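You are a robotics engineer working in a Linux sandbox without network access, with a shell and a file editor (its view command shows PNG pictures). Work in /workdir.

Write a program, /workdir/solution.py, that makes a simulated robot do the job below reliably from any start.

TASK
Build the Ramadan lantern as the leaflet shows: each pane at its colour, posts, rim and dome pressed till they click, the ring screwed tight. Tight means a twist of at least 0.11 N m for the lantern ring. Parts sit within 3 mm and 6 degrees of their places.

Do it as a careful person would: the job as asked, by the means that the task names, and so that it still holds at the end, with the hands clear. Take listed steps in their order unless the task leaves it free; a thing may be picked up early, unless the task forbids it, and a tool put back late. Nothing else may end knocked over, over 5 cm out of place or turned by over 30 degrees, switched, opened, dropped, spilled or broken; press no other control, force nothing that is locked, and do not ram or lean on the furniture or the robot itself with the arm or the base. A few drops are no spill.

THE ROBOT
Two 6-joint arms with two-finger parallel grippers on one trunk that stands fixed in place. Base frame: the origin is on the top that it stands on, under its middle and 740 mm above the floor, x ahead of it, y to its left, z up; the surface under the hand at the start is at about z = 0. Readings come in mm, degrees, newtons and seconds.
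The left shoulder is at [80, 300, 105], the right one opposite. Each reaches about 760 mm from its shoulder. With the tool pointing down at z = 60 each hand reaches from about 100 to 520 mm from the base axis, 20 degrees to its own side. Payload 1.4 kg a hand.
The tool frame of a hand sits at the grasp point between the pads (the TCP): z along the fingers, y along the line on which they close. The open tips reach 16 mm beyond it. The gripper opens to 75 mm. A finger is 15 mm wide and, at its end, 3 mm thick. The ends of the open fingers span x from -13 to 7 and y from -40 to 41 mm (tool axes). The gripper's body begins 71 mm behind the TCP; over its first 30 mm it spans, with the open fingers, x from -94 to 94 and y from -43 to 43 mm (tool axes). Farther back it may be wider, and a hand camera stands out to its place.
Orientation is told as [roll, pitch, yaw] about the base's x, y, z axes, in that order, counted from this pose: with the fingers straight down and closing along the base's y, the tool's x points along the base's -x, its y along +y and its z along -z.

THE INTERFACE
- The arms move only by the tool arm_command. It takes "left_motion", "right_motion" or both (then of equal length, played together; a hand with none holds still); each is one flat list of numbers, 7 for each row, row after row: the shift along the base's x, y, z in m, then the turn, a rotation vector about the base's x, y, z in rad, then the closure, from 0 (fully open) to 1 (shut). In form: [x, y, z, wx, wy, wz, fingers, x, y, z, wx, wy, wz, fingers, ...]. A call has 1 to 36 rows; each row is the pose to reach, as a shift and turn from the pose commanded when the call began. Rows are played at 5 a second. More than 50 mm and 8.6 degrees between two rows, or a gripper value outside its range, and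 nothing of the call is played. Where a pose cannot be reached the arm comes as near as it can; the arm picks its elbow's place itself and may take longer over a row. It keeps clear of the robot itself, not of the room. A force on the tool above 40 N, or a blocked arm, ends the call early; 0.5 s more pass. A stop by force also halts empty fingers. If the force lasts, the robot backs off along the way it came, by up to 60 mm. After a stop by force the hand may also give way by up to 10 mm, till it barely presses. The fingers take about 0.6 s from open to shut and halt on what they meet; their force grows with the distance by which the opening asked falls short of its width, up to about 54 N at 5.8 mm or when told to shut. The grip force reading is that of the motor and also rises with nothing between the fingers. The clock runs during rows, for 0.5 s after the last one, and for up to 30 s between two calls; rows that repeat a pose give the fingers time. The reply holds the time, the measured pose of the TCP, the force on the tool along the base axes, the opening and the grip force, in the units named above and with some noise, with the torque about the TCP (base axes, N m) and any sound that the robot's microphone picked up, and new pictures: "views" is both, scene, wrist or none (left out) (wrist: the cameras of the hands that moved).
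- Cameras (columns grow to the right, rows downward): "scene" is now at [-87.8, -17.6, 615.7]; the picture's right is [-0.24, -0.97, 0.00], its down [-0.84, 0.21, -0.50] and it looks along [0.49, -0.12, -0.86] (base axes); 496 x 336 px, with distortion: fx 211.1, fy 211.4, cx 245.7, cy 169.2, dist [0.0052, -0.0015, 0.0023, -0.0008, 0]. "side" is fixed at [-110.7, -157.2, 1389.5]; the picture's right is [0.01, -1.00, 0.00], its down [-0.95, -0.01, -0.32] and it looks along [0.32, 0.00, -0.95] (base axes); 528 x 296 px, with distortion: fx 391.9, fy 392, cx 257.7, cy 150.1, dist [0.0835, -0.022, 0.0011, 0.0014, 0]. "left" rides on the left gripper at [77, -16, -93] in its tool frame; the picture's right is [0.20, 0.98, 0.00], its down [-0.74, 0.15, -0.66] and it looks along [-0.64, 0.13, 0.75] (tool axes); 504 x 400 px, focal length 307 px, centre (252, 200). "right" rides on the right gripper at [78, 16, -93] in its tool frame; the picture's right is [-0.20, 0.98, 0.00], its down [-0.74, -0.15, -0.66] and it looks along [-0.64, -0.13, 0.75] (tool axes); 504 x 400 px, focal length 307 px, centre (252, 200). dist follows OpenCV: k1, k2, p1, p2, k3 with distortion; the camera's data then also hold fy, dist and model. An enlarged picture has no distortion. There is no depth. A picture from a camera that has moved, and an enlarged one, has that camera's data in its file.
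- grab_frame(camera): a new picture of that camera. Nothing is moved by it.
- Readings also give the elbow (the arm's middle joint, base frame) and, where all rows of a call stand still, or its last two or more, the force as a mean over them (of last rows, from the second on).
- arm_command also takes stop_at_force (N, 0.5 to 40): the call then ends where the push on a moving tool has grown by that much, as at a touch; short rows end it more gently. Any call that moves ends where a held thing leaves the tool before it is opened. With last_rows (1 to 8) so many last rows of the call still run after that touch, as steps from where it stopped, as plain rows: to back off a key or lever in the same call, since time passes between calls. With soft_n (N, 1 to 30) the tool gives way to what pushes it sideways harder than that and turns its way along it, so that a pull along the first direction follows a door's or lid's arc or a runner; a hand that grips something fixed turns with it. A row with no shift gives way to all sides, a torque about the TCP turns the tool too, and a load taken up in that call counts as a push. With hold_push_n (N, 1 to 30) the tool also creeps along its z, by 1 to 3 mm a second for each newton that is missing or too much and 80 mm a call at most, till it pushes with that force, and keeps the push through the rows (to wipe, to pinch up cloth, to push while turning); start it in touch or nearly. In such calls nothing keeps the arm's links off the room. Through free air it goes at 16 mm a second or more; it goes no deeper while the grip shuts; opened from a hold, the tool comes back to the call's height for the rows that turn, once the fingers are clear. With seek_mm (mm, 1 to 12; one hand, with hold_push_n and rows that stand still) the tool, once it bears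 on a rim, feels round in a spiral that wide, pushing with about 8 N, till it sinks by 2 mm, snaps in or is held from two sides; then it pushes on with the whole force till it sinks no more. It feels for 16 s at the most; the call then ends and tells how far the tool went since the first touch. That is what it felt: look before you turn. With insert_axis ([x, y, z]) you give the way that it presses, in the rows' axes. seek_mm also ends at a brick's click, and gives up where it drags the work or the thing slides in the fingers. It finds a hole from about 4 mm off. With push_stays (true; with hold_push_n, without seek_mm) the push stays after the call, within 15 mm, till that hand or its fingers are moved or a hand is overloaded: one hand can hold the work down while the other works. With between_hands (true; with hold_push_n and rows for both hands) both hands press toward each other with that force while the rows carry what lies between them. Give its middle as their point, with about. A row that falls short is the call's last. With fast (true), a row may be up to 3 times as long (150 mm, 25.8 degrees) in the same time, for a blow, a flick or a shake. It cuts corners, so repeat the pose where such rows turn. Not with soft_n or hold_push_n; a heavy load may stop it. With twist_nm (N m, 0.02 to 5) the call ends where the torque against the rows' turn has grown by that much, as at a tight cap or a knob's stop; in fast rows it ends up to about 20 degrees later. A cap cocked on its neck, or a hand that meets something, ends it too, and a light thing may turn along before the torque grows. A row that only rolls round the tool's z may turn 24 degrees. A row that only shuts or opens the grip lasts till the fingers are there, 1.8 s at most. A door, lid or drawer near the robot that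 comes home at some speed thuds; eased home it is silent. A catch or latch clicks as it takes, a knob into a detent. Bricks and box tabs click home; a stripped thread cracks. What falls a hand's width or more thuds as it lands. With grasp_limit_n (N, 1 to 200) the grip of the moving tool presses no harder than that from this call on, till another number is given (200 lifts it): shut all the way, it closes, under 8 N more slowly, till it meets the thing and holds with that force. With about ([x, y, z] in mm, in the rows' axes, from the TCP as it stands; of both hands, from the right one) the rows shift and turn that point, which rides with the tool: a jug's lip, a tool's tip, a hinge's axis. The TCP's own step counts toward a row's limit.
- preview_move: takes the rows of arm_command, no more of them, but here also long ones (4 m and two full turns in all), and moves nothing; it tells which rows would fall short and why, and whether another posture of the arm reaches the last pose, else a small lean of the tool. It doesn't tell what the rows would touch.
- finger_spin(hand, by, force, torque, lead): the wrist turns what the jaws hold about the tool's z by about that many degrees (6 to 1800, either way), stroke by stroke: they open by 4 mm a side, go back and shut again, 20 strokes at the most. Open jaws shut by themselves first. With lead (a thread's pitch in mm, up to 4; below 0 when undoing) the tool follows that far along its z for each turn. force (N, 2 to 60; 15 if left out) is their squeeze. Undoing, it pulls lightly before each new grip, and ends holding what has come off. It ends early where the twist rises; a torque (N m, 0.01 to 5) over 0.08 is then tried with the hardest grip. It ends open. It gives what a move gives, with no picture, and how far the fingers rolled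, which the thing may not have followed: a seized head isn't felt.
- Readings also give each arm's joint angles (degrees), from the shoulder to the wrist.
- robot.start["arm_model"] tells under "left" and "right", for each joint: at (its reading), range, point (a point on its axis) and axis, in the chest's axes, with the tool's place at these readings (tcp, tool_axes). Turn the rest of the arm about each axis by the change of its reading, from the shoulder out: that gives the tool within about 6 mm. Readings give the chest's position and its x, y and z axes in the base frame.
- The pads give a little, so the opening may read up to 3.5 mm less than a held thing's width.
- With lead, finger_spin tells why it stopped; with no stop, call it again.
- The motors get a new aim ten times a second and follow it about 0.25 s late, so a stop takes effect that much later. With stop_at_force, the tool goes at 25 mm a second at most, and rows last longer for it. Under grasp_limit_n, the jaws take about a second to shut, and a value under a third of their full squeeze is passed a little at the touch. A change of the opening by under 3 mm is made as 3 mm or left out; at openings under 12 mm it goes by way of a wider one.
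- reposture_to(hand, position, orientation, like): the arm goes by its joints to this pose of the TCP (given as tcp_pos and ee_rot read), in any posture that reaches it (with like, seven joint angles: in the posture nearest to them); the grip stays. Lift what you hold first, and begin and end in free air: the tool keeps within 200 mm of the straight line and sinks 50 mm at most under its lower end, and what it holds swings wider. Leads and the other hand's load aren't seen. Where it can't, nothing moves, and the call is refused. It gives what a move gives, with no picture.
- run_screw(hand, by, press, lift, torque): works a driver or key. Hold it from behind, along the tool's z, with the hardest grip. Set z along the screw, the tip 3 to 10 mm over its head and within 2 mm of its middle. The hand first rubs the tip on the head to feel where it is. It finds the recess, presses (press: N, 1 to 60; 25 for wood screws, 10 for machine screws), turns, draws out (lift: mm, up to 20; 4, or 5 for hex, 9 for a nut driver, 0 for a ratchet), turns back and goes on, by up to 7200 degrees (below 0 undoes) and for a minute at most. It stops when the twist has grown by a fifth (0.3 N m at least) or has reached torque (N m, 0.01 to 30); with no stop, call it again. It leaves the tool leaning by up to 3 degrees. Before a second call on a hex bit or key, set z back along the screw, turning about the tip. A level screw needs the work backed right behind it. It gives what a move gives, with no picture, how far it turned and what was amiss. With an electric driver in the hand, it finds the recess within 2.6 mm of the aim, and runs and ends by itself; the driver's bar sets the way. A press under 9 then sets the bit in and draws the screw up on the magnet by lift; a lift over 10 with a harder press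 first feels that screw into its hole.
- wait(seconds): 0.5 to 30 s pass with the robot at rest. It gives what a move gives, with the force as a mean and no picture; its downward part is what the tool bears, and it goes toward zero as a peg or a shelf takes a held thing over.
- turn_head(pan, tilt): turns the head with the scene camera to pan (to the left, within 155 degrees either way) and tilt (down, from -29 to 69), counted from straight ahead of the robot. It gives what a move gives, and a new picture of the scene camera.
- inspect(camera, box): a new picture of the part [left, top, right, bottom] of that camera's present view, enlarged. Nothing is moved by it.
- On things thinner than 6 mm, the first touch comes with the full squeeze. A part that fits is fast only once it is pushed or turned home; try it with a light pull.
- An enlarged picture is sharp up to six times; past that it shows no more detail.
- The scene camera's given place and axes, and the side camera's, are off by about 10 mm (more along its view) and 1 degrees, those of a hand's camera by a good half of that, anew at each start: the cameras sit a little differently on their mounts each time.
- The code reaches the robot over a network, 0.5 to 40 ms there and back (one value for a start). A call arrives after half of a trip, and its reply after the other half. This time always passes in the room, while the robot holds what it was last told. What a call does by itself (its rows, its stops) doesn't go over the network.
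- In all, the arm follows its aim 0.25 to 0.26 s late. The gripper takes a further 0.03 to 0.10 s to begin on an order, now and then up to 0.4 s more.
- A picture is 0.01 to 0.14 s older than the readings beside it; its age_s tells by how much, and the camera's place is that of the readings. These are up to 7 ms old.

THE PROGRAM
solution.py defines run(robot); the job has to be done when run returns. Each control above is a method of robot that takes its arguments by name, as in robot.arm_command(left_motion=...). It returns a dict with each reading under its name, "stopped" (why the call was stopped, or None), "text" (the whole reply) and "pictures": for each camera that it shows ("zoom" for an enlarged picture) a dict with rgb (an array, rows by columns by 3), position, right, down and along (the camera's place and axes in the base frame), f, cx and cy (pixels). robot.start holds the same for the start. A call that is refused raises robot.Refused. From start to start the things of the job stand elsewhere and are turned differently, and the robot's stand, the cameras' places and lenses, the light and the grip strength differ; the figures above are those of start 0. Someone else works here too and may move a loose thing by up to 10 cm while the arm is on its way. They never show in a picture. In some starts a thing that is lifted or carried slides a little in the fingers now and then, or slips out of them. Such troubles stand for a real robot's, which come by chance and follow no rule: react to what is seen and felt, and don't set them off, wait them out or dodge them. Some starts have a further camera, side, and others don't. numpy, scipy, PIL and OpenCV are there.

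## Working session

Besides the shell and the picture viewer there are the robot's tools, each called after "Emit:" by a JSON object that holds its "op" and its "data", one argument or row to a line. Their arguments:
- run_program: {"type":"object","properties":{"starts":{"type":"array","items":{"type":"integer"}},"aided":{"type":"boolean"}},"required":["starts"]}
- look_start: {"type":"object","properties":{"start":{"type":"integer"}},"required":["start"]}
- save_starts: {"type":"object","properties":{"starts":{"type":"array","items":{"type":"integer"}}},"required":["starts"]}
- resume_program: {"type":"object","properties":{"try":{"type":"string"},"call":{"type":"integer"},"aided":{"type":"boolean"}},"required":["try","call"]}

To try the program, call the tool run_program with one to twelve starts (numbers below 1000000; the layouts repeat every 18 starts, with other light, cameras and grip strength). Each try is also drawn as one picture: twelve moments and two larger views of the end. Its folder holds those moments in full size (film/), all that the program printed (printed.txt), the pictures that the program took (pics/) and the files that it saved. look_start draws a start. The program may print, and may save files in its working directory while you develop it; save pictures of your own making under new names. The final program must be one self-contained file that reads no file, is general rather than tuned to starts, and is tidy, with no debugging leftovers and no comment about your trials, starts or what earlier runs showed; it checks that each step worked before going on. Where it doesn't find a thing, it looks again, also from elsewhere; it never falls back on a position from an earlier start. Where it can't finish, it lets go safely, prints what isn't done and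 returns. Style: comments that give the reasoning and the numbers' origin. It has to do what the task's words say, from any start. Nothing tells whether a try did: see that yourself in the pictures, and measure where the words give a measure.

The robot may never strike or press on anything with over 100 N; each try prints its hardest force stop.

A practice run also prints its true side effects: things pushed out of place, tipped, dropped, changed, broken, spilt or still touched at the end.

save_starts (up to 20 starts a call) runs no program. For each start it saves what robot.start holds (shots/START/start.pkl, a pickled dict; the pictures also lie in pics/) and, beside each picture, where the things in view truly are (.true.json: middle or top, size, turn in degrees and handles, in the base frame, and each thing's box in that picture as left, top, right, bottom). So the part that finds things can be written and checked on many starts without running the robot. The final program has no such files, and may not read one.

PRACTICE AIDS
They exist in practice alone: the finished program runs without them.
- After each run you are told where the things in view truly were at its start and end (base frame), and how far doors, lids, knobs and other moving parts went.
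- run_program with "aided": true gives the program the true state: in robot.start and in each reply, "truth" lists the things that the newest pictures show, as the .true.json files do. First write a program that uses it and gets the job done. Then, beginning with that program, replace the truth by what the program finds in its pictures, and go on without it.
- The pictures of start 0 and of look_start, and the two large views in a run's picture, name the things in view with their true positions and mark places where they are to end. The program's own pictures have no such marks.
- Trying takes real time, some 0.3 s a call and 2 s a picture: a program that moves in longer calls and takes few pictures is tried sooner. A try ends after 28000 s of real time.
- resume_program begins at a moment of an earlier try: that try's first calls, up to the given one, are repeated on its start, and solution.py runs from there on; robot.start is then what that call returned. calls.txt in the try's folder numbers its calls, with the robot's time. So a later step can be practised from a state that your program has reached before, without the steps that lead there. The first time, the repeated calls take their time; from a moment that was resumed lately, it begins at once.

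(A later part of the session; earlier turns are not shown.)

```bash
cd /workdir && ls && wc -l dev/*.py && cat dev/steps.py
```

```text
__pycache__
b.sh
build.sh
dev
dev_039
dev_040
dev_041
dev_042
dev_043
final.py
l.sh
old
pics
runs
shots
simruns
solution.py
start0
tmp
   191 dev/arm.py
    70 dev/body.py
   208 dev/cell.py
    93 dev/dbg.py
    32 dev/dv.py
   240 dev/find.py
   164 dev/geo.py
     9 dev/head.py
    65 dev/kin.py
    11 dev/main.py
    55 dev/makers.py
    74 dev/parts.py
   187 dev/room.py
   355 dev/see.py
   235 dev/sim.py
   408 dev/skills.py
   643 dev/steps.py
    29 dev/t1.py
    40 dev/t10.py
    47 dev/t11.py
    16 dev/t12.py
    20 dev/t13.py
    18 dev/t14.py
    10 dev/t15.py
    15 dev/t16.py
    29 dev/t17.py
    25 dev/t18.py
    30 dev/t19.py
    33 dev/t2.py
    16 dev/t20.py
    14 dev/t21.py
    27 dev/t22.py
    19 dev/t3.py
    44 dev/t4.py
    24 dev/t5.py
    11 dev/t6.py
    26 dev/t7.py
    13 dev/t8.py
    28 dev/t9.py
    24 dev/tcom.py
    52 dev/x0.py
    34 dev/x1.py
  3684 total
# ---------------------------------------------------------------- making room, and putting things right

def free_hands(cell):
    """Take any push off, let go of what is better not lifted, and get out of tight places."""
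    for arm in cell.arms.values():
        part = arm.held
        if arm.push.any() and not (part and part.clicked):
            arm.relax()
        if part and (arm.width < 0.4 * arm.held_width or part not in cell.parts or part.clicked):
            let_go(arm, 12)
        elif clearance(arm, arm.joints)[0] < 8 or part and part.T[2, 3] < 15:
            with contextlib.suppress(Trouble):
                arm.line(shifted(z=25) @ arm.T if part else approach(arm.T, 30))


def recover(cell, thing):
    """After a failed step, get the hands clear and find out where the thing is."""
    free_hands(cell)
    arm = cell.hand_with(thing)
    if arm and arm.manner is thing.across:
        set_aside(arm)
    elif arm or thing.holder is cell.base:
        return
    if thing.T is not None:
        arm = cell.nearest_arm(thing)
        if thing.taken_from[0] in cell.racks and thing.is_over(*thing.taken_from):       # it may have dropped back
            cell.set_in(thing, *thing.taken_from)
        if thing.holder:
            if not look_over(arm, thing.holder):
                locate(cell, thing.holder)
            if look_over(arm, thing):
                return
        elif thing.is_over(cell.base, thing.seat):
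            check_base(cell)
            thing.T = cell.base.T @ thing.seat
            if turn_to(arm, apply(thing.T, thing.middle), (170, 260), [thing]) and check_seat(arm, thing, 6):
                return
        elif abs(apply(thing.T, thing.points)[:, 2].min()) < 8 and look_over(arm, thing):
            return
    locate(cell, thing)


def has_gone(cell, thing):
    """Whether the head has a good sight of the thing's place, and the thing is not there."""
    found = glance(cell, 'scene', thing, shift=(6, 6, 3))
    return found.shown > 30 and found.share < 0.3 or found.good(0.6) and norm((found.T - thing.T)[:3, 3]) > 10


def check_base(cell):
    if has_gone(cell, cell.base):
        locate(cell, cell.base)


def check_table(cell):
    """Someone else works here too: find anew whatever is no longer at its place on the table."""
    for thing in [cell.base] + cell.parts:
        if thing.holder is None and not cell.hand_with(thing) \
                and (thing.T is None or apply(thing.T, thing.points)[:, 2].min() < 8 and has_gone(cell, thing)):
            locate(cell, thing)


def persist(cell, thing, step, tries=5):
    """Do a step with a thing; after each failure, take stock and begin it again."""
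    for attempt in range(tries):
        try:
            note('=====', getattr(step, '__name__', 'pull'), thing.name, attempt, DBG['time'])
            if attempt:
                recover(cell, thing)
            return step(cell, thing)
        except (Trouble, ValueError) as trouble:        # the sums end in the latter where there is nothing to reckon with
            print('%s: %s' % (thing.name, trouble))
            note('TROUBLE', thing.name, trouble, where(trouble))
    raise Trouble('no success with the %s in %d tries' % (thing.name, tries))


def in_the_way(cell, site, spots, radius):
    """Whether things of this radius at these spots would stop the base on its way to the site, or crowd it there."""
    gaps = cdist(np.atleast_2d(spots)[:, :2], np.linspace(cell.base.T[:2, 3], site[:2], 12))
    # 160 mm leave the gripper's body room beside the finished lantern.
    return (gaps.min(1) < np.minimum(cell.base.radius + radius + 10, gaps[:, 0] - 1)) | (gaps[:, -1] < 160)


def free_spots(cell, part, arm, count):
    """Spots on the table, some way apart, that have room for the part and suit this arm."""
    spots = block(np.arange(160, 420, 15), np.arange(-560, 440, 15), (0,))
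    room = table_gaps(cell, spots, [part], part.radius + 70) - part.radius
    cost = np.abs(np.linalg.norm(spots - arm.shoulder, axis=1) - 250) + 0.3 * cdist(spots, part.T[None, :3, 3])[:, 0] - 2 * room
    cost[(room < 15) | in_the_way(cell, cell.site[:3, 3], spots, part.radius + 10)] = np.inf
    chosen = []
    while len(chosen) < count and np.isfinite(cost.min()):
        chosen.append(spots[np.argmin(cost)])
        cost[np.linalg.norm(spots - chosen[-1], axis=1) < 50] = np.inf
    return np.reshape(chosen, (-1, 3))


def put_down(arm, goals):
    """Set the held part on the table in one of these poses."""
    T = goals[easiest(arm, shifted(z=4) @ goals, 21)]
    arm.travel(shifted(z=25) @ T @ inv(arm.grip))
    arm.line(shifted(z=5) @ T @ inv(arm.grip))
    arm.line(shifted(z=-4) @ T @ inv(arm.grip), step=2, touching=True)
    let_go(arm).T = T


def set_aside(arm):
    """Set the held part on a free spot of the table, as it is held."""
    spots = shifted(*free_spots(arm.cell, arm.held, arm, 6).T)
    rest = arm.held.rests[-1] if arm.manner is arm.held.across else arm.held.resting(arm.held.T)
    put_down(arm, (spots[:, None] @ rz(np.arange(0, 360, 20)) @ rest).reshape(-1, 4, 4))


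def shift(cell, part, arms=None):
    """Move a part to a free spot, turned so that one of these arms can easily take it. Tells whether any grasp would do."""
    goals, (hold, rest) = [], (part.across, part.rests[-1]) if part.fallen else (part.hold, part.rests[0])
    for arm in arms or cell.arms.values():
        poses = (shifted(*free_spots(cell, part, arm, 5).T)[:, None] @ rz(np.arange(0, 360, 30)) @ rest).reshape(-1, 4, 4)
        score = ease_at(arm, poses[:, None] @ hold.poses, hold.opening, [part]).max(1)
        goals += list(poses[score > score.max(initial=-np.inf) - 4])
    if not goals:
        raise Trouble('there is no free spot for the %s' % part.name)
    goals = np.array(goals)
    arm = grab(cell, part, [part.hold] + part.spare, goals, 25)
    if arm:
        put_down(arm, goals)
        if not see(arm, part):
            raise Trouble('the %s is not where it was set down' % part.name)
    return arm is not None


def slide(cell, thing, hold, goal, force):
    """Pinch a thing that is too big to lift, and drag it over the table to the goal.

    It takes about so many newtons, which the arm is asked for beforehand; later it is asked for what it took."""
    own = [thing] + cell.parts_in(thing)
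    scores = np.array([np.minimum(ease_at(arm, thing.T @ hold.poses, hold.opening, [thing]),
                                  ease_at(arm, goal @ hold.poses, hold.opening, own)) - hold.costs for arm in cell.arms.values()])
    if np.isinf(scores.max()):
        raise Trouble('no hand can drag the %s' % thing.name)
    i, k = np.unravel_index(np.argmax(scores), scores.shape)
    arm, moment = list(cell.arms.values())[i], 0.0
    note('slide', thing.name, arm.hand, scores.max(), thing.T, goal)
    arm.other.park()
    if not look_over(arm, thing):
        raise Trouble('the %s is not where it was' % thing.name)
    take(arm, thing, hold, hold.poses[k])
    try:
        for _ in range(14):
            way, spin = (goal[:3, 3] - thing.T[:3, 3]) * (1, 1, 0), wrap(heading(goal[:, 0]) - heading(thing.T[:, 0]))
            left, centre = max(norm(way), 2 * abs(spin)), arm.grip[:3, 3]
            note('drag', thing.T, left, force, moment, arm.width, arm.force)
            if left < 8:
                break
            share = min(1.0, 30 / left)
            there = shifted(*thing.T[:2, 3] + share * way[:2]) @ rz(heading(thing.T[:, 0]) + share * spin)
            arm.line(there @ inv(arm.grip), push=arm.torques(np.r_[force * way / left, 0, 0, moment], centre), touching=True)
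            behind = (there - thing.T)[:3, 3] @ unit(way)       # the arm gives by about 8 mm for each newton here
            force, moment = np.clip(force + behind / 8, 0, 14), np.clip(arm.wrench(centre)[5], -0.7, 0.7)
        arm.relax()
    finally:
        let_go(arm, 12, hold.lead)
        cell.put(thing, level(thing.T))
    if not look_over(arm, thing):
        raise Trouble('the %s is not where it was dragged' % thing.name)


def best_pull(cell, rack, parts):
    """Where the rack lets these parts be taken most easily. It stays within 40 mm of its place, where 50 are allowed."""
    def gap(T):
        edges = np.vstack([np.linspace(*corners, 12) for corners in rack.points[::2].reshape(2, 2, 3)])
        return table_gaps(cell, apply(T, edges), [rack] + cell.parts_in(rack), 5.0).min()

    def merit(T):
        cell.put(rack, T)
        scores = [choose_grasp(cell.arms.values(), part, [part.hold] + part.spare * (part.holder is None), None, 0).score
                  for part in parts]
        away = norm((T - rack.home)[:2, 3])
        note('pull', sixes(inv(rack.home) @ T), np.array(scores))
        return np.clip(scores, -60, 15).sum() - 0.3 * away - 500 * (away > 46) + 5 * (T is start)

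    start, yaws = rack.T, (0, -12, 12) if rack is cell.racks[0] else (0,)       # a post turns in its hole, a pane does not
    goals = [rack.home @ rz(bend) @ shifted(distance) @ rz(yaw - bend)
             for distance, bend, yaw in itertools.product((24, 32, 40), range(0, 360, 30), yaws)]
    goal = max([start] + [T for T in goals if gap(T) > min(gap(start), 3)], key=merit)
    cell.put(rack, start)
    return None if goal is start else goal


def pull_rack(cell, rack, parts):
    """Pull a rack, if that helps much in taking these parts from it or from beside it."""
    if not look_over(cell.nearest_arm(rack), rack):
        raise Trouble('the %s is not where it was' % rack.name)
    rack.home = rack.T if rack.home is None else rack.home
    while cell.parts_in(rack) and (goal := best_pull(cell, rack, parts)) is not None:
        # The handle is a pane or post near the rack's middle, taken low, so that the rack neither turns nor tips.
        handle = min(cell.parts_in(rack), key=lambda p: abs(p.seat[1, 3]))
        length, width, _ = np.ptp(handle.points, axis=0)
        poses = handle.seat @ rz([0, 180])[:, None] @ held_at((-0.2 * length, 0, 42), [35, 42, 50])
        slide(cell, rack, Hold(poses, 0.0, width + 12, width, lead=80), goal, 1.5)
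        if norm((rack.T - rack.home)[:2, 3]) < 46:
            break


def make_room(cell, part):
    """No grasp fits round a part, so move its nearest neighbour."""
    def gap(thing):
        return box_gap(apply(inv(thing.T), part.T[None, :3, 3]).T, thing.points)[0]

    neighbour = min((t for t in cell.racks + cell.parts if t is not part and t.holder is None and t.T is not None), key=gap)
    if gap(neighbour) > 110:
        raise Trouble('no hand can take the %s' % part.name)
    persist(cell, neighbour, functools.partial(pull_rack, parts=[part]) if neighbour in cell.racks else shift, 2)


# ---------------------------------------------------------------- the steps of the leaflet

def choose_site(cell):
    """Where the base is to stand: near enough to the left arm for all six slots, and to the right for the top parts.

    From 320 and 380 mm on, the arms have to lean more and more. The panes' racks are on the left, so a
    corner of the base is to point at that shoulder: then each slot takes a pane with a moderate roll of the wrist."""
    base, sites = cell.base, block(np.arange(190, 271, 10), np.arange(-30, 71, 10), (0,))
    sites = np.vstack([sites, base.T[:3, 3] * (1, 1, 0)])
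    left, right, drag = cdist([cell.left.shoulder, cell.right.shoulder, sites[-1]], sites)
    loose = [part for part in cell.parts if part.holder is None]
    cost = np.maximum(left - 320, 0) / 10 + np.maximum(right - 380, 0) / 10 + 0.01 * drag \
        + np.maximum(150 - table_gaps(cell, sites, [base] + loose, 150.0), 0) / 10 + np.maximum(190 - sites[:, 0], 0) \
        + [3 * sum(in_the_way(cell, site, part.T[:3, 3], part.radius)[0] for part in loose) for site in sites]
    site, yaw = sites[np.argmin(cost)], heading(base.T[:, 0])
    return shifted(*site) @ rz(yaw + wrap(heading(site - cell.left.shoulder) - yaw, 60))


def set_base(cell, base):
    def off_site(leeway=1.0):
        off = sixes(inv(cell.site) @ base.T)
        return norm(off[:2]) > 14 * leeway or abs(wrap(off[5], 60)) > 8 * leeway

    check_table(cell)
    cell.site = choose_site(cell)
    note('site', cell.site, base.T)
    for part in cell.parts:
        if part.holder is None and in_the_way(cell, cell.site[:3, 3], part.T[:3, 3], part.radius)[0]:
            if not persist(cell, part, shift):
                raise Trouble('the %s cannot be moved out of the way' % part.name)
    if off_site():
        # One finger goes into the candle's well, the other outside a flat of the base.
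        poses = base.alike[:, None] @ held_at((0, (WELL_SIDE + BASE_SIDE) / 2, BASE_TOP - 8), [0, 8], (0, 0, TIP))
        slide(cell, base, Hold(poses, 0.0, 66, 52.5), cell.site, 6.0)
    if not off_site(1.6) and cdist(np.array(cell.marks)[:, :2], base.T[None, :2, 3]).min() > 30:
        calibrate(cell, base, 3)        # the arms' errors matter most where the lantern is built
        check_base(cell)
    if off_site(1.6):
        raise Trouble('the base is not at its site')


def fetch(cell, part, hover, turns=None):
    """Take a part for the lantern, if need be after setting it down afresh. Returns the arm and the seat, turned to suit it."""
    seats = part.place @ (part.alike if turns is None else turns)
    goals, givers = cell.base.T @ seats, None
    for _ in range(4):
        if part.fallen:
            givers = [arm.other for arm in cell.arms.values()
                      if np.isfinite(ease_at(arm, goals[:, None] @ part.hold.poses, part.hold.opening, [part], hover)).any()]
            givers = [arm for arm in givers if arm is not part.poor_giver] or givers
            arm = grab(cell, part, [part.across], None, 0, givers)
        else:
            arm = grab(cell, part, [part.hold], goals, hover)
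        if arm:
            arm = pass_on(arm, goals, hover) if arm.manner is part.across else arm
            part.seat = seats[easiest(arm, goals, hover)]
            return arm, part.seat
        if part.holder or not shift(cell, part, givers):
            make_room(cell, part)
< truncated lines 337-411 >
...rim), rim)


def set_dome(cell, dome):
    arm, seat = fetch(cell, dome, 20)
    bring(arm, shifted(z=20) @ seat)
    any(press(arm, seat, (12, 20, 27, 34)) for _ in pecks(arm, shifted(z=COLLAR_TOP - RIM_PLATE) @ seat))
    leave(arm, 17)


def set_crown(cell, crown):
    arm, seat = fetch(cell, crown, 30)
    crown.model = crown_model(False)
    bring(arm, shifted(z=30) @ seat)
    any(lower(arm, seat, 2) for _ in pecks(arm, shifted(z=STUD_TOP - KNOB_TOP) @ seat))
    leave(arm, 16)


def turning_range(arm, ring, grasp, opening):
    """The middle and the width (degrees) of the widest range through which the arm can turn this grasp on the stud."""
    yaws = np.arange(0, 360, 5)
    poses = arm.cell.base.T @ shifted(z=5) @ ring.place @ rz(yaws) @ grasp
    ok = ease(arm, poses, opening, [ring]) + 0.03 * np.abs(ik(arm.hand, poses)[:, 5]) > 9
    runs = [np.cumprod(np.roll(ok, -k)).sum() for k in range(len(yaws))]
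    return yaws[np.argmax(runs)] + 2.5 * (max(runs) - 1), 5.0 * (max(runs) - 1)


def set_ring(cell, ring):
    """Hold the ring by its nut, bear on the stud with it and turn till the thread has caught."""
    arm, _ = fetch(cell, ring, 15, rz(np.arange(0, 360, 10)))
    middle, width = turning_range(arm, ring, inv(arm.grip), arm.width)
    note('range', middle, width)
    sweep = min(45, width)
    start = ring.place @ rz(middle + sweep / 2)
    entry = shifted(z=RING_ENTRY) @ start
    bring(arm, shifted(z=20) @ start)
    for _ in range(6):
        hover(arm, shifted(z=2.5) @ entry)
        arm.line(tool_for(arm, shifted(z=-3) @ entry), step=1.5, touching=True)
        arm.line(tool_for(arm, shifted(z=-3) @ entry), step=0.5, push=downward(arm, 3), touching=True)
        measure(arm, ring)
        off = offset(arm, start)
        note('on stud', off, arm.force)
        if norm(off[:2]) < 4:       # the turning also rubs it toward the middle, where it drops over the stud
            for turned in np.linspace(0, sweep, 5)[1:]:
                height = min(off[2], offset(arm, start)[2]) - 1
                way = [tool_for(arm, shifted(z=height) @ start @ rz(-a)) for a in (turned - sweep / 8, turned)]
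                arm.line(*way, step=6, push=downward(arm, 3), touching=True)
            note('turned', offset(arm, start))
        arm.relax()
        # The arm is so soft here that a pull of 1.5 N lifts a ring that has not caught by over 5 mm.
        before = offset(arm, start)[2]
        arm.line(shifted(z=2) @ arm.T, step=1, push=downward(arm, -1.5), touching=True)
        rise = offset(arm, start)[2] - before
        measure(arm, ring)
        off = offset(arm, start)
        note('pulled', rise, off, arm.force)
        arm.relax()
        if rise < 2.5 and norm(off[:2]) < 2.5 and off[2] < RING_ENTRY - 0.5:
            ring.seat = shifted(z=RING_ENTRY - 3) @ start @ rz(off[5])
            return leave(arm, 30)       # wide enough to pass the loop
        arm.line(shifted(z=max(RING_ENTRY + 5 - off[2], 1)) @ arm.T, step=3)
    raise Trouble("the ring's thread does not catch")


def tighten(cell, ring):
    """Screw the ring down in quarter turns, taking its loop by the faces and by the edges in turn."""
    def tool(yaw):
        return cell.base.T @ shifted(z=height) @ ring.place @ rz(yaw) @ grasp

    def sweep(first, last, **options):
        arm.line(*[tool(yaw) for yaw in np.linspace(first, last, int(abs(first - last) / 8) + 2)[1:]], rest=0, **options)

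    def hand_yaw():
        return end + wrap(heading((inv(cell.base.T @ ring.place) @ arm.T @ inv(grasp))[:, 0]) - end)

    def twist():
        return arm.torque[2] + np.cross(arm.T[:3, 3] - ring.T[:3, 3], arm.force)[2] / 1000

    def creep():
        """Go on in small steps. The reading is up to 0.1 N m too high, and rises by 0.016 N m a degree once the
        ring is seated; so 5 degrees past a steady 0.15 N m, the twist is between 0.13 and 0.25 N m."""
        first, firm = hand_yaw(), 0
        for yaw in np.arange(first - 1.5, max(first - 25, end - 4), -1.5):
            arm.line(tool(yaw), step=3, touching=True)
            firm = firm + 1 if twist() >= 0.15 else 0
            note('creep', yaw, hand_yaw(), twist(), arm.width)
            if arm.width < arm.held_width - 0.5:        # the loop is working its way out of the pads
                return firm > 0
            if firm == 2:
                arm.line(tool(yaw - 5), step=3, touching=True)
                note('final', hand_yaw(), twist(), arm.width)
                return True
        return False

    grasp = held_at((0, 0, RING_LOOP), 60, (0, 0, 10))
    arm = max(cell.arms.values(), key=lambda arm: turning_range(arm, ring, grasp, 60)[1])
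    end = turning_range(arm, ring, grasp, 60)[0] - 50
    note('range', arm.hand, turning_range(arm, ring, grasp, 60))
    seat = inv(ring.place) @ ring.seat
    height, yaw = seat[2, 3], heading(seat[:, 0])
    arm.closure = 1 - 60 / FULL_OPENING
    arm.travel(approach(tool(end + 45), 40))
    for stroke in range(48):        # the thread has under 7 turns of 1 mm
        if stroke % 3 == 0:
            found = measure(arm, ring, 0 if stroke else 4)
            if not found.good(0.4):
                ring.holder = None
                raise Trouble('the ring is not seen on its stud')
            seat = inv(cell.base.T @ ring.place) @ found.T
            # Each picture tells the height to 1.5 mm only, but the thread tells exactly how it changes.
            height, yaw = height + (seat[2, 3] - height) / min(2 + stroke / 3, 5), heading(seat[:, 0])
        begin = end + 8 + (yaw - end - 8) % 90
        if stroke:
            sweep(hand_yaw(), begin, step=14)
        else:
            arm.line(approach(tool(begin), 40), tool(begin))
        arm.fingers(0)
        note('stroke', stroke, height, yaw, begin - end, arm.width, apply(arm.T, (0, 0, 10)) - apply(tool(begin), (0, 0, 10)))
        ring.holder = None
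        arm.hold(ring, inv(arm.T) @ cell.base.T @ shifted(z=height) @ ring.place @ rz(yaw))
        try:
            if not (2 < arm.width < 8 or 33 < arm.width < 39):
                raise Trouble('the fingers missed the ring')
            try:
                sweep(begin, end, step=14 if height > 2.5 else 7, touching=True, twist_nm=0.12,
                      push=downward(arm, 1.5 if height > 5 else 0))
                resists = twist() >= 0.15
            except Stopped:
                resists = True
            note('   end', hand_yaw() - end, twist(), arm.force, arm.width, resists)
            tight = resists and creep() and height < 3
            if arm.push.any():
                arm.relax(1)
        finally:
            turned = begin - hand_yaw()
            height, yaw, arm.held = height - turned / 360, yaw - turned, None
            cell.set_in(ring, cell.base, shifted(z=height) @ ring.place @ rz(yaw))
            arm.fingers(60)
        if tight:
            with contextlib.suppress(Trouble):
                sweep(hand_yaw(), end + 45, step=14)
                arm.line(approach(arm.T, 40))
            return
    raise Trouble('the ring does not get tight')


# ---------------------------------------------------------------- the job

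class Part(Thing):
    """A part of the lantern: its place on the base, the step that sets it there, and how it is taken.

    The spare holds are only for moving it on the table. A part that can fall over has a hold across it for that
    case, and then its last rest is the lying one."""

    def __init__(self, name, model, turns, place, step, hold, spare=(), across=None, clicks=False, rests=(np.eye(4),)):
        super().__init__(name, model, turns=turns, rests=rests)
        self.place, self.step, self.hold, self.spare, self.across, self.clicks = place, step, hold, list(spare), across, clicks
        self.spins = step is set_ring
        self.poor_giver = None      # the arm that has failed to pass it to the other one
        if step is set_pane:        # a pane is the same either way up
            self.alike = np.vstack([self.alike, shifted(z=PANE_HEIGHT) @ ry(180) @ self.alike])

    @property
    def fallen(self):
        return self.across is not None and abs(self.T[2, 2]) < 0.5


def make_parts():
    """All parts in the leaflet's order. The more upright the hand, the stiffer the arm, hence the cost of a tilt."""
    def hold(poses, tilts, *sizes):
        tilts = np.array(tilts, float)
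        return Hold(poses(tilts), 0.4 * np.abs(tilts), *sizes)

    def lying(height, width, thickness, leans, yaw=0):
        """The holds from above on a lying part, near its foot. With these leans the other hand has room at its top."""
        def across(leans, rolls):
            depths = thickness / 2 - 0.8 - 5.8 * np.abs(np.sin(np.radians(leans)))      # the fingertips are 11.6 mm wide
            poses = rz(yaw) @ shifted(depths) @ held_at((0, 0, height), 90 + leans, (1.2, 0, TIP)) @ rz(rolls)[:, None]
            return Hold(poses, 0.4 * np.abs(leans), width + 14, width, 2.0)

        return {'across': across(np.array(leans), [0]), 'spare': [across(np.arange(-24, 25, 12), [0, 180])]}

    rim_foot = BASE_TOP + POST_HEIGHT
    crown_foot = rim_foot + RIM_PLATE + KNOB_TOP
    # Close to a wall there is room for the gripper's body only if the hand leans sideways.
    leans, tilts = np.meshgrid((0, -10, 10, -15, 15, -20, 20, -25, 25), np.arange(0, 51, 10))
    candle = Hold(shifted(z=47) @ rx(leans) @ held_at((0, 0, 0), tilts), 0.3 * tilts + 0.5 * np.abs(leans), 33, 22)
    pane = hold(lambda t: held_at((0, 0, PANE_HEIGHT - 12), t), (15, 20, 25, 30, 35, 40, 50), 22, 4)
    # A post is taken by its pin. Beyond a tilt of 30 degrees the hand's camera no longer shows its foot.
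    tilts = np.array([10, 15, 20, 25, 30, 35, 42, 50])
    post = Hold(on_axis(POST_HEIGHT, tilts, 2.8), 0.4 * tilts + np.maximum(tilts - 30, 0), 9, 4.6, 2.0)
    rim = hold(lambda t: np.array([held_at((0, side * COLLAR_OUT, RIM_PLATE + 1.5), t, (7, 0, TIP)) for side in (1, -1)]),
               (10, 20, 30, 40), 16, 2.5)       # by a wall of its collar
    dome = hold(lambda t: rz([0, 20, 40])[:, None] @ on_axis(63, t), (25, 30, 35, 40, 45), 44, 23.8)       # by its knob
    crown = hold(lambda t: on_axis(2.5, t), (30, 35, 40, 45), 54, 34)
    nut = hold(lambda t: rz(90) @ held_at((0, 0, 6), 90 - t, (2.5, 0, 12.5)), (0, 5, 10, 15, 20), 36, 22.4)
    return [
        Part('candle', CANDLE, 24, shifted(z=WELL_FLOOR), set_candle, candle, rests=[np.eye(4), ry(90)],
             **lying(11, 22, 22, (0, -12, 12))),
        *[Part('pane', pane_model('glass'), 2, None, set_pane, pane, rests=[rx(-90)], **lying(15, 42, 4, (12, 18), 90))
          for _ in range(6)],
        *[Part('post', POST, 24, rz(60 * k) @ shifted(PIN_OUT, 0, BASE_TOP), set_post, post,
               clicks=True, rests=[ry(90)], **lying(32, 11, 11, (0, 12))) for k in range(6)],
        Part('rim', RIM, 6, shifted(z=rim_foot), set_rim, rim, clicks=True),
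        Part('dome', dome_model(), 6, shifted(z=rim_foot + RIM_PLATE), set_dome, dome,
             [hold(lambda t: rz([0, 30])[:, None] @ on_axis(65, t), (-10, 0, 12), 44, 23.8)], clicks=True),
        Part('crown', crown_model(True), 24, shifted(z=crown_foot), set_crown, crown,
             [hold(lambda t: on_axis(3.5, t), (-10, 0, 15), 50, 34)]),
        # The ring lies on the edges of its nut and its loop, 12 degrees past the level.
        Part('ring', ring_model(), 2, shifted(z=crown_foot + CROWN_HEIGHT), set_ring, nut,
             [hold(lambda t: shifted(z=6) @ rx(102) @ rz([90, -90])[:, None] @ held_at((0, 0, 0), t, (1, 0, 11)),
                   (-15, 0, 15, 30), 36, 22.4)], rests=[rx(-102)])]


def survey_room(cell, base):
    """Find the walls and the base, and the errors of the arms and cameras by that and by things far from it."""
    cell.lens['scene'] = cell.call('turn_head', pan=0, tilt=52)['pictures']['scene']
    views = head_views(cell)
    find_room(cell, views, cell.leaflet, 8.0)
    locate(cell, base, views)
    calibrate(cell, base, 4)
    views = head_views(cell)
    find_room(cell, views, cell.leaflet, 15.0)
    for thing in cell.racks + [part for part in cell.parts if part.step is set_dome]:
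        cell.park()
        if pick_out(cell, thing, views, thing.rests[:1]):
            calibrate(cell, thing, 2)


def survey_table(cell, base):
    """Find all the rest, and which pane belongs in which slot."""
    views = head_views(cell)
    find_room(cell, views, cell.leaflet, 2.0)
    for thing in cell.racks + sorted((p for p in cell.parts if p.holder is None), key=lambda p: -p.radius):
        locate(cell, thing, views)
    cell.park()
    marks = read_marks(cell)
    for pane, slot in zip(cell.parts_in(cell.racks[0]), match_panes(cell, cell.racks[0], marks)):
        pane.name, pane.model = marks[slot] + ' pane', pane_model(marks[slot])
        pane.place = rz(60 * slot + 30) @ shifted(SLOT_OUT, 0, WELL_FLOOR) @ rz(90)
    base.model, cell.floor = base_model(marks), 0.0


def set_part(cell, part):
    cell.fitting = part
    if part.holder is not cell.base:
        check_table(cell)
        part.step(cell, part)
    if part.step is set_ring:
        tighten(cell, part)


def furnish(cell):
    cell.parts, cell.leaflet = make_parts(), Thing('leaflet', LEAFLET)
    cell.racks = [Thing('pane rack', PANE_RACK), Thing('post rack', POST_RACK)]
    cell.things += cell.parts + cell.racks + [cell.leaflet]
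    for rack, step in zip(cell.racks, (set_pane, set_post)):
        for part, y in zip([p for p in cell.parts if p.step is step], RACK_PLACES):
            part.holder, part.seat = rack, shifted(0, y, RACK_FLOOR)


def in_order(cell):
    """The parts in the leaflet's order. Of panes and posts the far places come first, so that none hides the next one.

    The posts are taken from right to left: the one nearest the leaflet may need its rack pulled, by one of the others."""
    def nearness(place):
        return -norm(apply(cell.base.T, place[:3, 3]) - cell.left.shoulder)

    posts = cell.parts_in(cell.racks[1])
    for post, place in zip(sorted(posts, key=lambda p: p.T[1, 3]), sorted((p.place for p in posts), key=nearness)):
        post.place = place
    steps = [part.step for part in cell.parts]
    return sorted(cell.parts, key=lambda p: (steps.index(p.step), nearness(p.place)))


def build(cell):
    for arm in cell.arms.values():      # the fingertips may begin just between the tops of the panes
        with contextlib.suppress(Trouble):
            arm.line(shifted(z=20) @ arm.T @ ry(-6))
    for step in (survey_room, survey_table, set_base):
        persist(cell, cell.base, step)
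    for part in in_order(cell):
        persist(cell, part, set_part)


def clear_hands(cell):
    """Set down what is still held, and park the arms."""
    for _ in range(3):
        for arm in cell.arms.values():
            with contextlib.suppress(Trouble, ValueError):
                free_hands(cell)
                if arm.held:
                    set_aside(arm)
                arm.park()
```

```bash
cd /workdir && cat dev/skills.py
```

```text
# ---------------------------------------------------------------- taking a thing

class Hold:
    """Ways to take a thing: tool poses on it, what each costs, the opening to come with and its width there.

    bear is how far below the grasp to aim where the fingertips are to rest on a shoulder of the part, and
    lead is the length of the straight way up to the grasp."""

    def __init__(self, poses, costs, opening, width, bear=0.0, lead=40.0):
        self.poses, self.costs = poses.reshape(-1, 4, 4), np.broadcast_to(costs, poses.shape[:-2]).ravel()
        self.opening, self.width, self.bear, self.lead = opening, width, bear, lead


def held_at(point, tilt, pad=(2, 0, 8)):
    """Tool poses that point along a part's x, tilted so far, and have this point of it on this spot of the pads."""
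    return shifted(*point) @ ry(-np.asarray(tilt, float)) @ DOWN @ shifted(*-np.array(pad, float))


def on_axis(height, tilts, inset=4.0):
    """Grasps on a round part with the fingertips' low corners at about this height, and its axis so far in from them."""
    return held_at((0, 0, height + inset * np.tan(np.radians(tilts))), tilts, (7 - inset, 0, TIP))


def ease(arm, poses, opening, ignore):
    """How comfortably the empty arm takes each of these tool poses: joint range to spare plus room.

    Other things being equal, the wrist is best left unrolled, and the arm away from where it has balked."""
    postures = ik(arm.hand, poses)
    spare = arm.margin(postures)
    score = np.full(spare.shape, -np.inf)
    if np.any(spare > 2):
        room = clearance(arm, postures[spare > 2], opening, ignore, loaded=False, alone=True, enough=12.0)
        score[spare > 2] = np.where(room > 0, np.minimum(spare[spare > 2], 14) + room, -np.inf)
    balks = np.sum(np.linalg.norm(postures[..., None, :] - arm.balked, axis=-1) < 15, -1)
    return score - 0.03 * np.abs(postures[..., 5]) - 10 * balks


def approach(T, distance):
    """The tool pose so far before a grasp: between straight up and straight back along the fingers."""
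    away = np.asarray(Z - 0.6 * T[..., :3, 2])
    out = np.array(T)
    out[..., :3, 3] += distance * away / np.linalg.norm(away, axis=-1, keepdims=True)
    return out


def ease_at(arm, poses, opening, ignore, height=30.0):
    """The same for a whole visit to each of these grasps: coming up to it, and moving straight up or down there."""
    score = ease(arm, poses, opening, ignore)
    for others_too in (approach(poses, 40), shifted(z=height) @ poses):
        open_yet = np.isfinite(score)
        score[open_yet] = np.minimum(score[open_yet], ease(arm, others_too[open_yet], opening, ignore))
    return score


Grasp = collections.namedtuple('Grasp', 'score arm hold tool pose', defaults=[None] * 4)


def choose_grasp(arms, part, holds, goals, hover):
    """The way to take a part with which both taking it and setting it down at one of the goals (if any) are easiest.

    It names the arm (None if no grasp will do), the hold, the tool's pose on the part and the part's pose, turned to suit."""
    best = Grasp(-np.inf)
    for arm, hold in itertools.product(arms, holds):
        score = ease_at(arm, (part.T @ part.alike)[:, None] @ hold.poses, hold.opening, [part]) - hold.costs
        usable = np.isfinite(score).any(0)
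        if usable.any() and goals is not None:
            score[:, usable] += ease_at(arm, goals[:, None] @ hold.poses[usable], hold.opening, [part], hover).max(0)
        i, j = np.unravel_index(np.argmax(score), score.shape)
        if score[i, j] > best.score:
            best = Grasp(score[i, j], arm, hold, hold.poses[j], part.T @ part.alike[i])
    return best


def take(arm, part, hold, grasp, **doubt):
    """Come up to a part, looking at it on the way, and close on it."""
    # A part in a holder is held to its place but may lean; on the table it is the other way round.
    doubt = {'shift': (4, 4, 2), 'tilt': (2, 2, 3)} if part.holder else doubt
    note('grasp', part.name, arm.hand, grasp, ik(arm.hand, part.T @ grasp))
    arm.closure = 1 - hold.opening / FULL_OPENING
    arm.travel(approach(part.T @ grasp, hold.lead))
    if not see(arm, part, search=14, **doubt):
        raise Trouble('the %s is not where it was' % part.name)
    part.maybe_upset = True
    arm.line(approach(part.T @ grasp, 14))
    see(arm, part, search=0, **doubt)
    if hold.bear:
        arm.settle(shifted(z=9) @ part.T @ grasp, (2, 0, TIP))
        arm.line(shifted(z=-hold.bear) @ part.T @ grasp, step=3, touching=True)
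    else:
        arm.settle(part.T @ grasp, (2, 0, 8), 1.5, 2)
    off = sixes(inv(arm.T) @ part.T @ grasp)
    note('at grasp', off)
    arm.fingers(0)
    note('closed', arm.width, DBG['last'][arm.hand + '_gripper_force'])
    lean = math.degrees(math.asin(grasp[2, 1])) * part.round
    if not max(hold.width - 5.0, 1.0) < arm.width < hold.width + 2.5 + 0.3 * abs(lean):
        arm.fingers(hold.opening)
        arm.line(approach(arm.T, hold.lead))
        raise Trouble('the fingers missed the %s' % part.name)
    part.taken_from = (part.holder, part.seat)
    part.holder, part.seat, part.clicked, arm.manner = None, None, False, hold
    # The pads have centred the part between them and turned it flat against them.
    arm.hold(part, small(off * [1, 0, 1, 0, 1, 0]) @ inv(grasp))
    if abs(lean) > 1 and arm.other.station is PARKED:
        see_lean(arm)


def see_lean(arm):
    """Lift a round part that was taken askew, and see how far the pads have turned it flat."""
    part = arm.held
    arm.line(shifted(z=8) @ arm.T)
    view, pads = arm.cell.look(arm.hand, apply(part.T, part.points), 22), arm.T @ shifted(2, 0, 8)
    flat = np.cross(part.T[:3, 2], unit(part.T[:3, 2] - pads[:3, 1] * (part.T[:3, 2] @ pads[:3, 1])))
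    fits = [fit([view], part.model, pose(turn(share * flat), pads[:3, 3]) @ shifted(*-pads[:3, 3]) @ part.T,
                1.5, 2.5, 3, pads, others(arm.cell, part)) for share in (1.0, 0.66, 0.33, 0.0)]
    found = max(fits, key=lambda body: body.share * body.count)
    note('lean', [(round(b.share, 2), b.count) for b in fits], found.T, view=view, items=[(part.model, found.T)])
    part.T = found.T
    arm.hold(part, inv(arm.T) @ part.T)


def grab(cell, part, holds, goals, hover, arms=None):
    """Take and lift a part so that it can be set down at one of the goals. Returns the arm, or None if no grasp will do."""
    if cell.hand_with(part):
        return cell.hand_with(part)
    arms, whole = arms or cell.arms.values(), part.holder or part
    choice = choose_grasp(arms, part, holds, goals, hover)
    if whole is part or whole.slack:
        if not look_over(choice.arm or cell.nearest_arm(part), whole):
            raise Trouble('the %s is not where it was' % whole.name)
        choice = choose_grasp(arms, part, holds, goals, hover)
    if choice.arm:
        part.T = choice.pose
        take(choice.arm, part, choice.hold, choice.tool)
        choice.arm.line(shifted(z=30) @ choice.arm.T)
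        note('lifted', choice.arm.width)
    return choice.arm


def pass_on(giver, goals, hover):
    """Hold a part upright in the air, where the other hand takes it in the usual way. Returns that hand's arm."""
    def choice_at(posture):
        giver.station, giver.held, part.T = posture, None, fk(giver.hand, posture) @ giver.grip
        return choose_grasp([taker], part, [part.hold], goals, hover)

    part, taker, chance = giver.held, giver.other, np.random.default_rng(0)
    taker.park()
    poses = shifted(*chance.uniform((170, -250, 90), (400, 250, 240), (2000, 3)).T) @ rz(chance.uniform(0, 360, 2000))
    postures = ik(giver.hand, poses @ inv(giver.grip))
    postures = postures[giver.margin(postures) > 12]
    postures = postures[clearance(giver, postures) > 20][:40] if len(postures) else postures
    try:
        best = max(postures, key=lambda posture: choice_at(posture).score, default=None)
        if best is None or not choice_at(best).arm:
            part.poor_giver = giver
            raise Trouble('the %s cannot be passed to the other hand' % part.name)
        giver.held = part
        giver.travel(best, parking=True)
        choice = choice_at(giver.joints)
        if not choice.arm:
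            raise Trouble('the other hand cannot get at the %s' % part.name)
        part.T = choice.pose
        take(taker, part, choice.hold, choice.tool, shift=6, tilt=(3, 3, 3))
    finally:
        giver.station, giver.held = PARKED, None if taker.held else part
    giver.fingers(giver.width + 16)
    giver.line(giver.T @ shifted(z=-40))
    giver.park()
    return taker


def easiest(arm, goals, hover):
    """Of the poses that would all do for the held part, the one that the arm reaches best."""
    score = ease_at(arm, goals @ inv(arm.grip), arm.width + 10, [arm.held], hover)
    if np.isinf(score).all():
        raise Trouble('the %s cannot be brought to its place as it is held' % arm.held.name)
    return np.argmax(score)


def let_go(arm, gap=14.0, away=35.0):
    """Open the fingers by so much and draw them away."""
    part, arm.held = arm.held, None
    arm.fingers(min(arm.width + gap, FULL_OPENING))
    arm.line(approach(arm.T, away))
    return part


# ---------------------------------------------------------------- bringing a part into the lantern

def lantern_body(cell, without=None):
    """The base with what is built into it. Panes and candle stand loosely, so nothing is measured by them."""
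    model, parts = list(cell.base.model), [part for part in cell.parts_in(cell.base) if part is not without]
    for part in parts:
        for q in part.model:
            colour = 'gold' if q.colour == 'brass' else q.colour
            model.append(Piece(colour, q.points, q.normal, q.rough or colour in COLOURS + ('wax', 'white')).placed(part.seat))
    # Were each fit drawn to the last one, what the pictures leave open would drift from look to look.
    body = Body(model, level(cell.base.anchor), (3, 3, 2), (0.6, 0.6, 1.2), blockers=others(cell, cell.base, *parts))
    return body.begin_at(cell.base.T)


def facing(camera, target):
    return angle(target - camera[:3, 3], camera[:3, :3] @ (0, -0.2, 1)) < 25


def watch(arm, target):
    """See to it that a second camera has this spot in view, past the lantern and across the holding hand's own view.

    That is the head's or the other hand's where they are, if they will do; else the other hand goes to a better place."""
    cell, other = arm.cell, arm.other
    choices = np.vstack([other.joints, other.joints, viewpoints(other, target, (190, 330), 1200, 80, (15, 75), False)])
    blockers = others(cell, arm.held) + arm_blockers(arm.hand, arm.joints, arm.width)
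    spots, own = target + np.vstack([circle(7, 2, 6), circle(7, 18, 6)]), unit((target - cell.camera(arm.hand)[:3, 3])[:2])
    cameras = other.camera(choices)
    cameras[0] = cell.camera('scene')
    sight = target - cameras[:, :3, 3]
    sight /= np.linalg.norm(sight, axis=1, keepdims=True)
    score = np.abs(sight[:, 0] * own[1] - sight[:, 1] * own[0]) - np.abs(sight[:, 2] + 0.5) \
        - 0.003 * np.linalg.norm(choices - other.joints, axis=1) + 0.02 * arms_apart(other, choices, 40.0)
    score[:2] += 0.5, 0.3 if facing(cameras[1], target) else -9
    shortlist = np.union1d(np.argsort(-score)[:60], [0, 1])
    shown = np.array([1 - hidden(T[:3, 3], spots, blockers).mean() for T in cameras[shortlist]])
    for best in shortlist[np.argsort(-score[shortlist] - 2.5 * shown)[:3]]:
        note('watch', best, len(choices), sight[best], score[best], shown[list(shortlist).index(best)])
        with contextlib.suppress(Trouble):
            return best < 2 or other.travel(choices[best], parking=True)


def measure(arm, part, search=0.0):
    """See the part and the lantern in the same pictures, so that no error of the arm comes between them.

    One camera tells little of a slide along its line of sight, so all three look. Returns the part's fit."""
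    cell = arm.cell
    lantern = lantern_body(cell, part)
    around = apply(cell.base.T, np.vstack([q.points for q in lantern.model if not q.rough]))
    points = np.vstack([apply(part.T, part.points), around[around[:, 2] > part.T[2, 3] - 125]])
    near = cell.look(arm.hand, points, 8 + search)
    fit_together([(near, lantern, None)], 8)
    note('lantern', lantern.x[:3], np.degrees(lantern.x[3:]), lantern.share, lantern.count, np.trace(lantern.cov[:2, :2]))
    sure, views = lantern.good(0.3, 30), []
    if sure:
        cell.put(cell.base, lantern.T, np.trace(lantern.cov[:2, :2]) < 1.0)
    for name in ['scene'] + [arm.other.hand] * facing(cell.camera(arm.other.hand), points.mean(0)):
        far, seen = cell.look(name, points, 8 + search), lantern_body(cell, part)
        fit_together([(far, seen, None)], 8)
        note('  far', name, seen.x[:3], seen.share, seen.count)
        if seen.good(0.5, 50):
            views.append((far, seen.T))
    if not sure and not views:
        note('  ', view=near, items=[(lantern.model, lantern.T, lantern.blockers)])
        raise Trouble('the lantern is not where it was')
    # A part that has slid in the fingers may also have swung about the pads, and the ring may have spun on its stud.
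    tries, pads, loose = [], arm.T @ shifted(2, 0, 8), 2.0 if search else 1.0
    turns = [a for a in (3, 6, 9, 13, 18, 24, 31) if a <= 6 + 2 * search] if part is arm.held else (20, 40, 60, 80) * part.spins
    for swing in sorted([0, *turns, *np.negative(turns)], key=abs):
        lantern = lantern_body(cell, part)
        if part is arm.held:
            body = Body(part.model, pads @ ry(swing) @ inv(pads) @ part.T, loose * np.array([1.3, 0.4, 1.3]),
                        loose * np.array([0.5, 1.3, 0.5]), pads, others(cell, part))
        else:
            body = Body(part.model, part.T @ rz(swing), (loose, loose, 3), (1.5, 1.5, 6), blockers=others(cell, part))
        sights = [(near, lantern, None), (near, body, None)]
        for far, seen in views:     # the other cameras' places are fitted too, as far as what they see tells them
            mount = Body(lantern.model, lantern.T, 4, 0.8).begin_at(lantern.T @ inv(seen) @ lantern.T)
            sights += [(far, lantern, mount), (far, body, mount)]
        fit_together(sights, search)
        tries.append((body.share * body.count * math.exp(-abs(swing) / (40 * loose) * (part is arm.held)), body, lantern))
        body.sights = sights  # DBG
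        note('held', swing, body.x[:3], np.degrees(body.x[3:]), body.share, body.count, 'rel', inv(lantern.T) @ body.T)
        if body.good(0.78 if part is arm.held else 0.6):
            break
    _, body, lantern = max(tries, key=lambda entry: entry[0])
    views = [v for v, _, m in body.sights[2::2] if not v.place(m.motion @ v.T)]  # DBG
    cell.put(cell.base, lantern.T, False)
    for v in [near] + views: note('  ', view=v, items=[(part.model, body.T, others(cell, part)), (lantern.model, lantern.T, lantern.blockers)])
    if body.good(0.3) and part is arm.held:
        part.T, arm.grip = body.T, inv(arm.T) @ body.T
    return body


def tool_for(arm, place):
    """The tool pose that has the held part at this pose on the base."""
    return arm.cell.base.T @ place @ inv(arm.grip)


def offset(arm, place):
    """Shift (mm) and turn (degrees) of the held part from this pose on the base."""
    return sixes(inv(arm.cell.base.T @ place) @ arm.T @ arm.grip)


def see_held(arm, search=0.0):
    """Measure how the held part lies over the lantern; where that is unclear, search farther for it."""
    if not measure(arm, arm.held, search).good(0.55) and not measure(arm, arm.held, search + 7).good(0.4):
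        raise Trouble('the %s is not seen in the hand' % arm.held.name)


def bring(arm, place):
    """Carry the held part to this pose on the base, and see how it lies in the hand."""
    cell = arm.cell
    cell.put(cell.base, level(cell.base.anchor))
    arm.travel(tool_for(arm, place))
    watch(arm, apply(cell.base.T @ place, (0, 0, 0)))
    see_held(arm, 6)


def hover(arm, place, point=(0, 0, 0)):
    """Bring this point of the held part to where it is at this pose on the base, going by fresh pictures."""
    arm.line(tool_for(arm, place))
    for _ in range(3):
        see_held(arm)
        miss = norm(apply(arm.held.T, point) - apply(arm.cell.base.T @ place, point))
        arm.settle(tool_for(arm, place), apply(arm.grip, point), tries=2)
        note('hover', miss, offset(arm, place))
        if miss < 3.0:
            break


# Where to try next (mm) when a part bears on the edge of its opening.
NUDGES = [(0, 0), (0, 0)] + [tuple(p[:2]) for p in circle(2.5, 0, 3)]


def pecks(arm, entry, point=(0, 0, 0), depth=4.5, likely=1.5):
    """Lower the held part into an opening, which it meets at the pose entry; where it bears, rub it round lightly.

    Yields each time that the part seems to have sunk in by likely mm, and goes on trying for as long as it is
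    asked to. The pictures tell heights to about 3 mm only, so it is for the caller to find out."""
    def sunk():
        return (apply(arm.cell.base.T @ entry, point) - apply(arm.held.T, point))[2]

    for nudge in NUDGES:
        there = shifted(*nudge) @ entry
        hover(arm, shifted(z=3) @ there, point)
        for radius in (0, 1.6, 3.2):
            way = [*circle(radius, -depth, 8), (radius, 0, -depth)] * (radius > 0) + [(0, 0, -depth)]
            arm.line(*[tool_for(arm, shifted(*p) @ there) for p in way], step=2, touching=True)
            note('rub' if radius else 'peck', radius or nudge, sunk(), offset(arm, entry), arm.force)
            if (reached := sunk()) > likely:
                yield
            if reached > likely + 2 or sunk() > depth + 1:
                break
        arm.line(shifted(z=max(4 + sunk(), 2)) @ arm.T, step=3, touching=True)
    raise Trouble('the %s finds no way into its place' % arm.held.name)


def downward(arm, force, point=(0, 0, 0)):
    """The joint torques that push this point of the held part, or of the empty tool, straight down with so many newtons."""
    return arm.torques(np.r_[-force * Z, 0, 0, 0], apply(arm.grip, point) if arm.held else point)


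def press(arm, seat, forces, point=(0, 0, 0)):
    """Press the held part straight down at this point of it, harder and harder, until it clicks.

    With nothing under it the soft arm would dive by 2 to 4 mm for each newton, and a post that stands on the tip
    of its pin would shoot out of the fingers. So the first push is light, and before a hard one the part has to be
    seen close over its seat."""
    def seated():
        off = offset(arm, seat)
        return norm(off[:2]) < 5 and -4 < off[2] < (3.2 if force > 14 else 5.6)

    for force in (4, *forces):
        if force > 14 or force > 4 and not seated():        # the hand may have slid while the part has stayed
            measure(arm, arm.held)
        if force > 4 and not seated():
            break
        arm.line(shifted(z=-max(offset(arm, seat)[2], 0) - 1) @ arm.T, step=1, push=downward(arm, force, point), touching=True)
        note('press', force, arm.held.clicked, offset(arm, seat), arm.force, arm.width)
        if arm.held.clicked:
            break
    # Some push is left on, or the arm's spring-back might pull the part off again.
    arm.relax(push=downward(arm, 2.5 * (offset(arm, seat)[2] > -8), point))
    return arm.held.clicked


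def lower(arm, seat, beyond):
    """Let a loosely fitting part down to its seat; the command goes so far beyond it. Tells whether it got there."""
    arm.line(tool_for(arm, shifted(z=-beyond) @ seat), step=2, touching=True)
    note('lowered', offset(arm, seat), arm.force)
    return offset(arm, seat)[2] < 5.5


def check_seat(arm, part, search=0.0):
    """See whether a part that is not held sits at the seat that it was brought to, and note that or where else it is.

    Tells whether it was seen."""
    cell, seat = arm.cell, part.seat
    part.holder, part.T = None, cell.base.T @ seat
    found = measure(arm, part, search)
    off = sixes(inv(cell.base.T @ seat) @ found.T)
    note('LEFT', part.name, off, found.share, found.count)
    if found.good(0.3) and norm(off[:3] * (1, 1, 0.7)) < 4.5 and norm(off[3:5]) < 6 and (part.clicked or not part.clicks):
        cell.set_in(part, cell.base, seat @ rz(off[5] * part.spins))
    elif found.good(0.5):
        part.T = found.T
    return found.good(0.5) or part.holder is cell.base


def confirm(arm, part):
    check_seat(arm, part)
    if part.holder is None:
        fault = 'has not clicked' if part.clicks and not part.clicked else 'is not seen in its place'
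        raise Trouble('the %s %s' % (part.name, fault))


def leave(arm, gap):
    """Let go of the part and see that it sits in its place."""
    confirm(arm, let_go(arm, gap))
```

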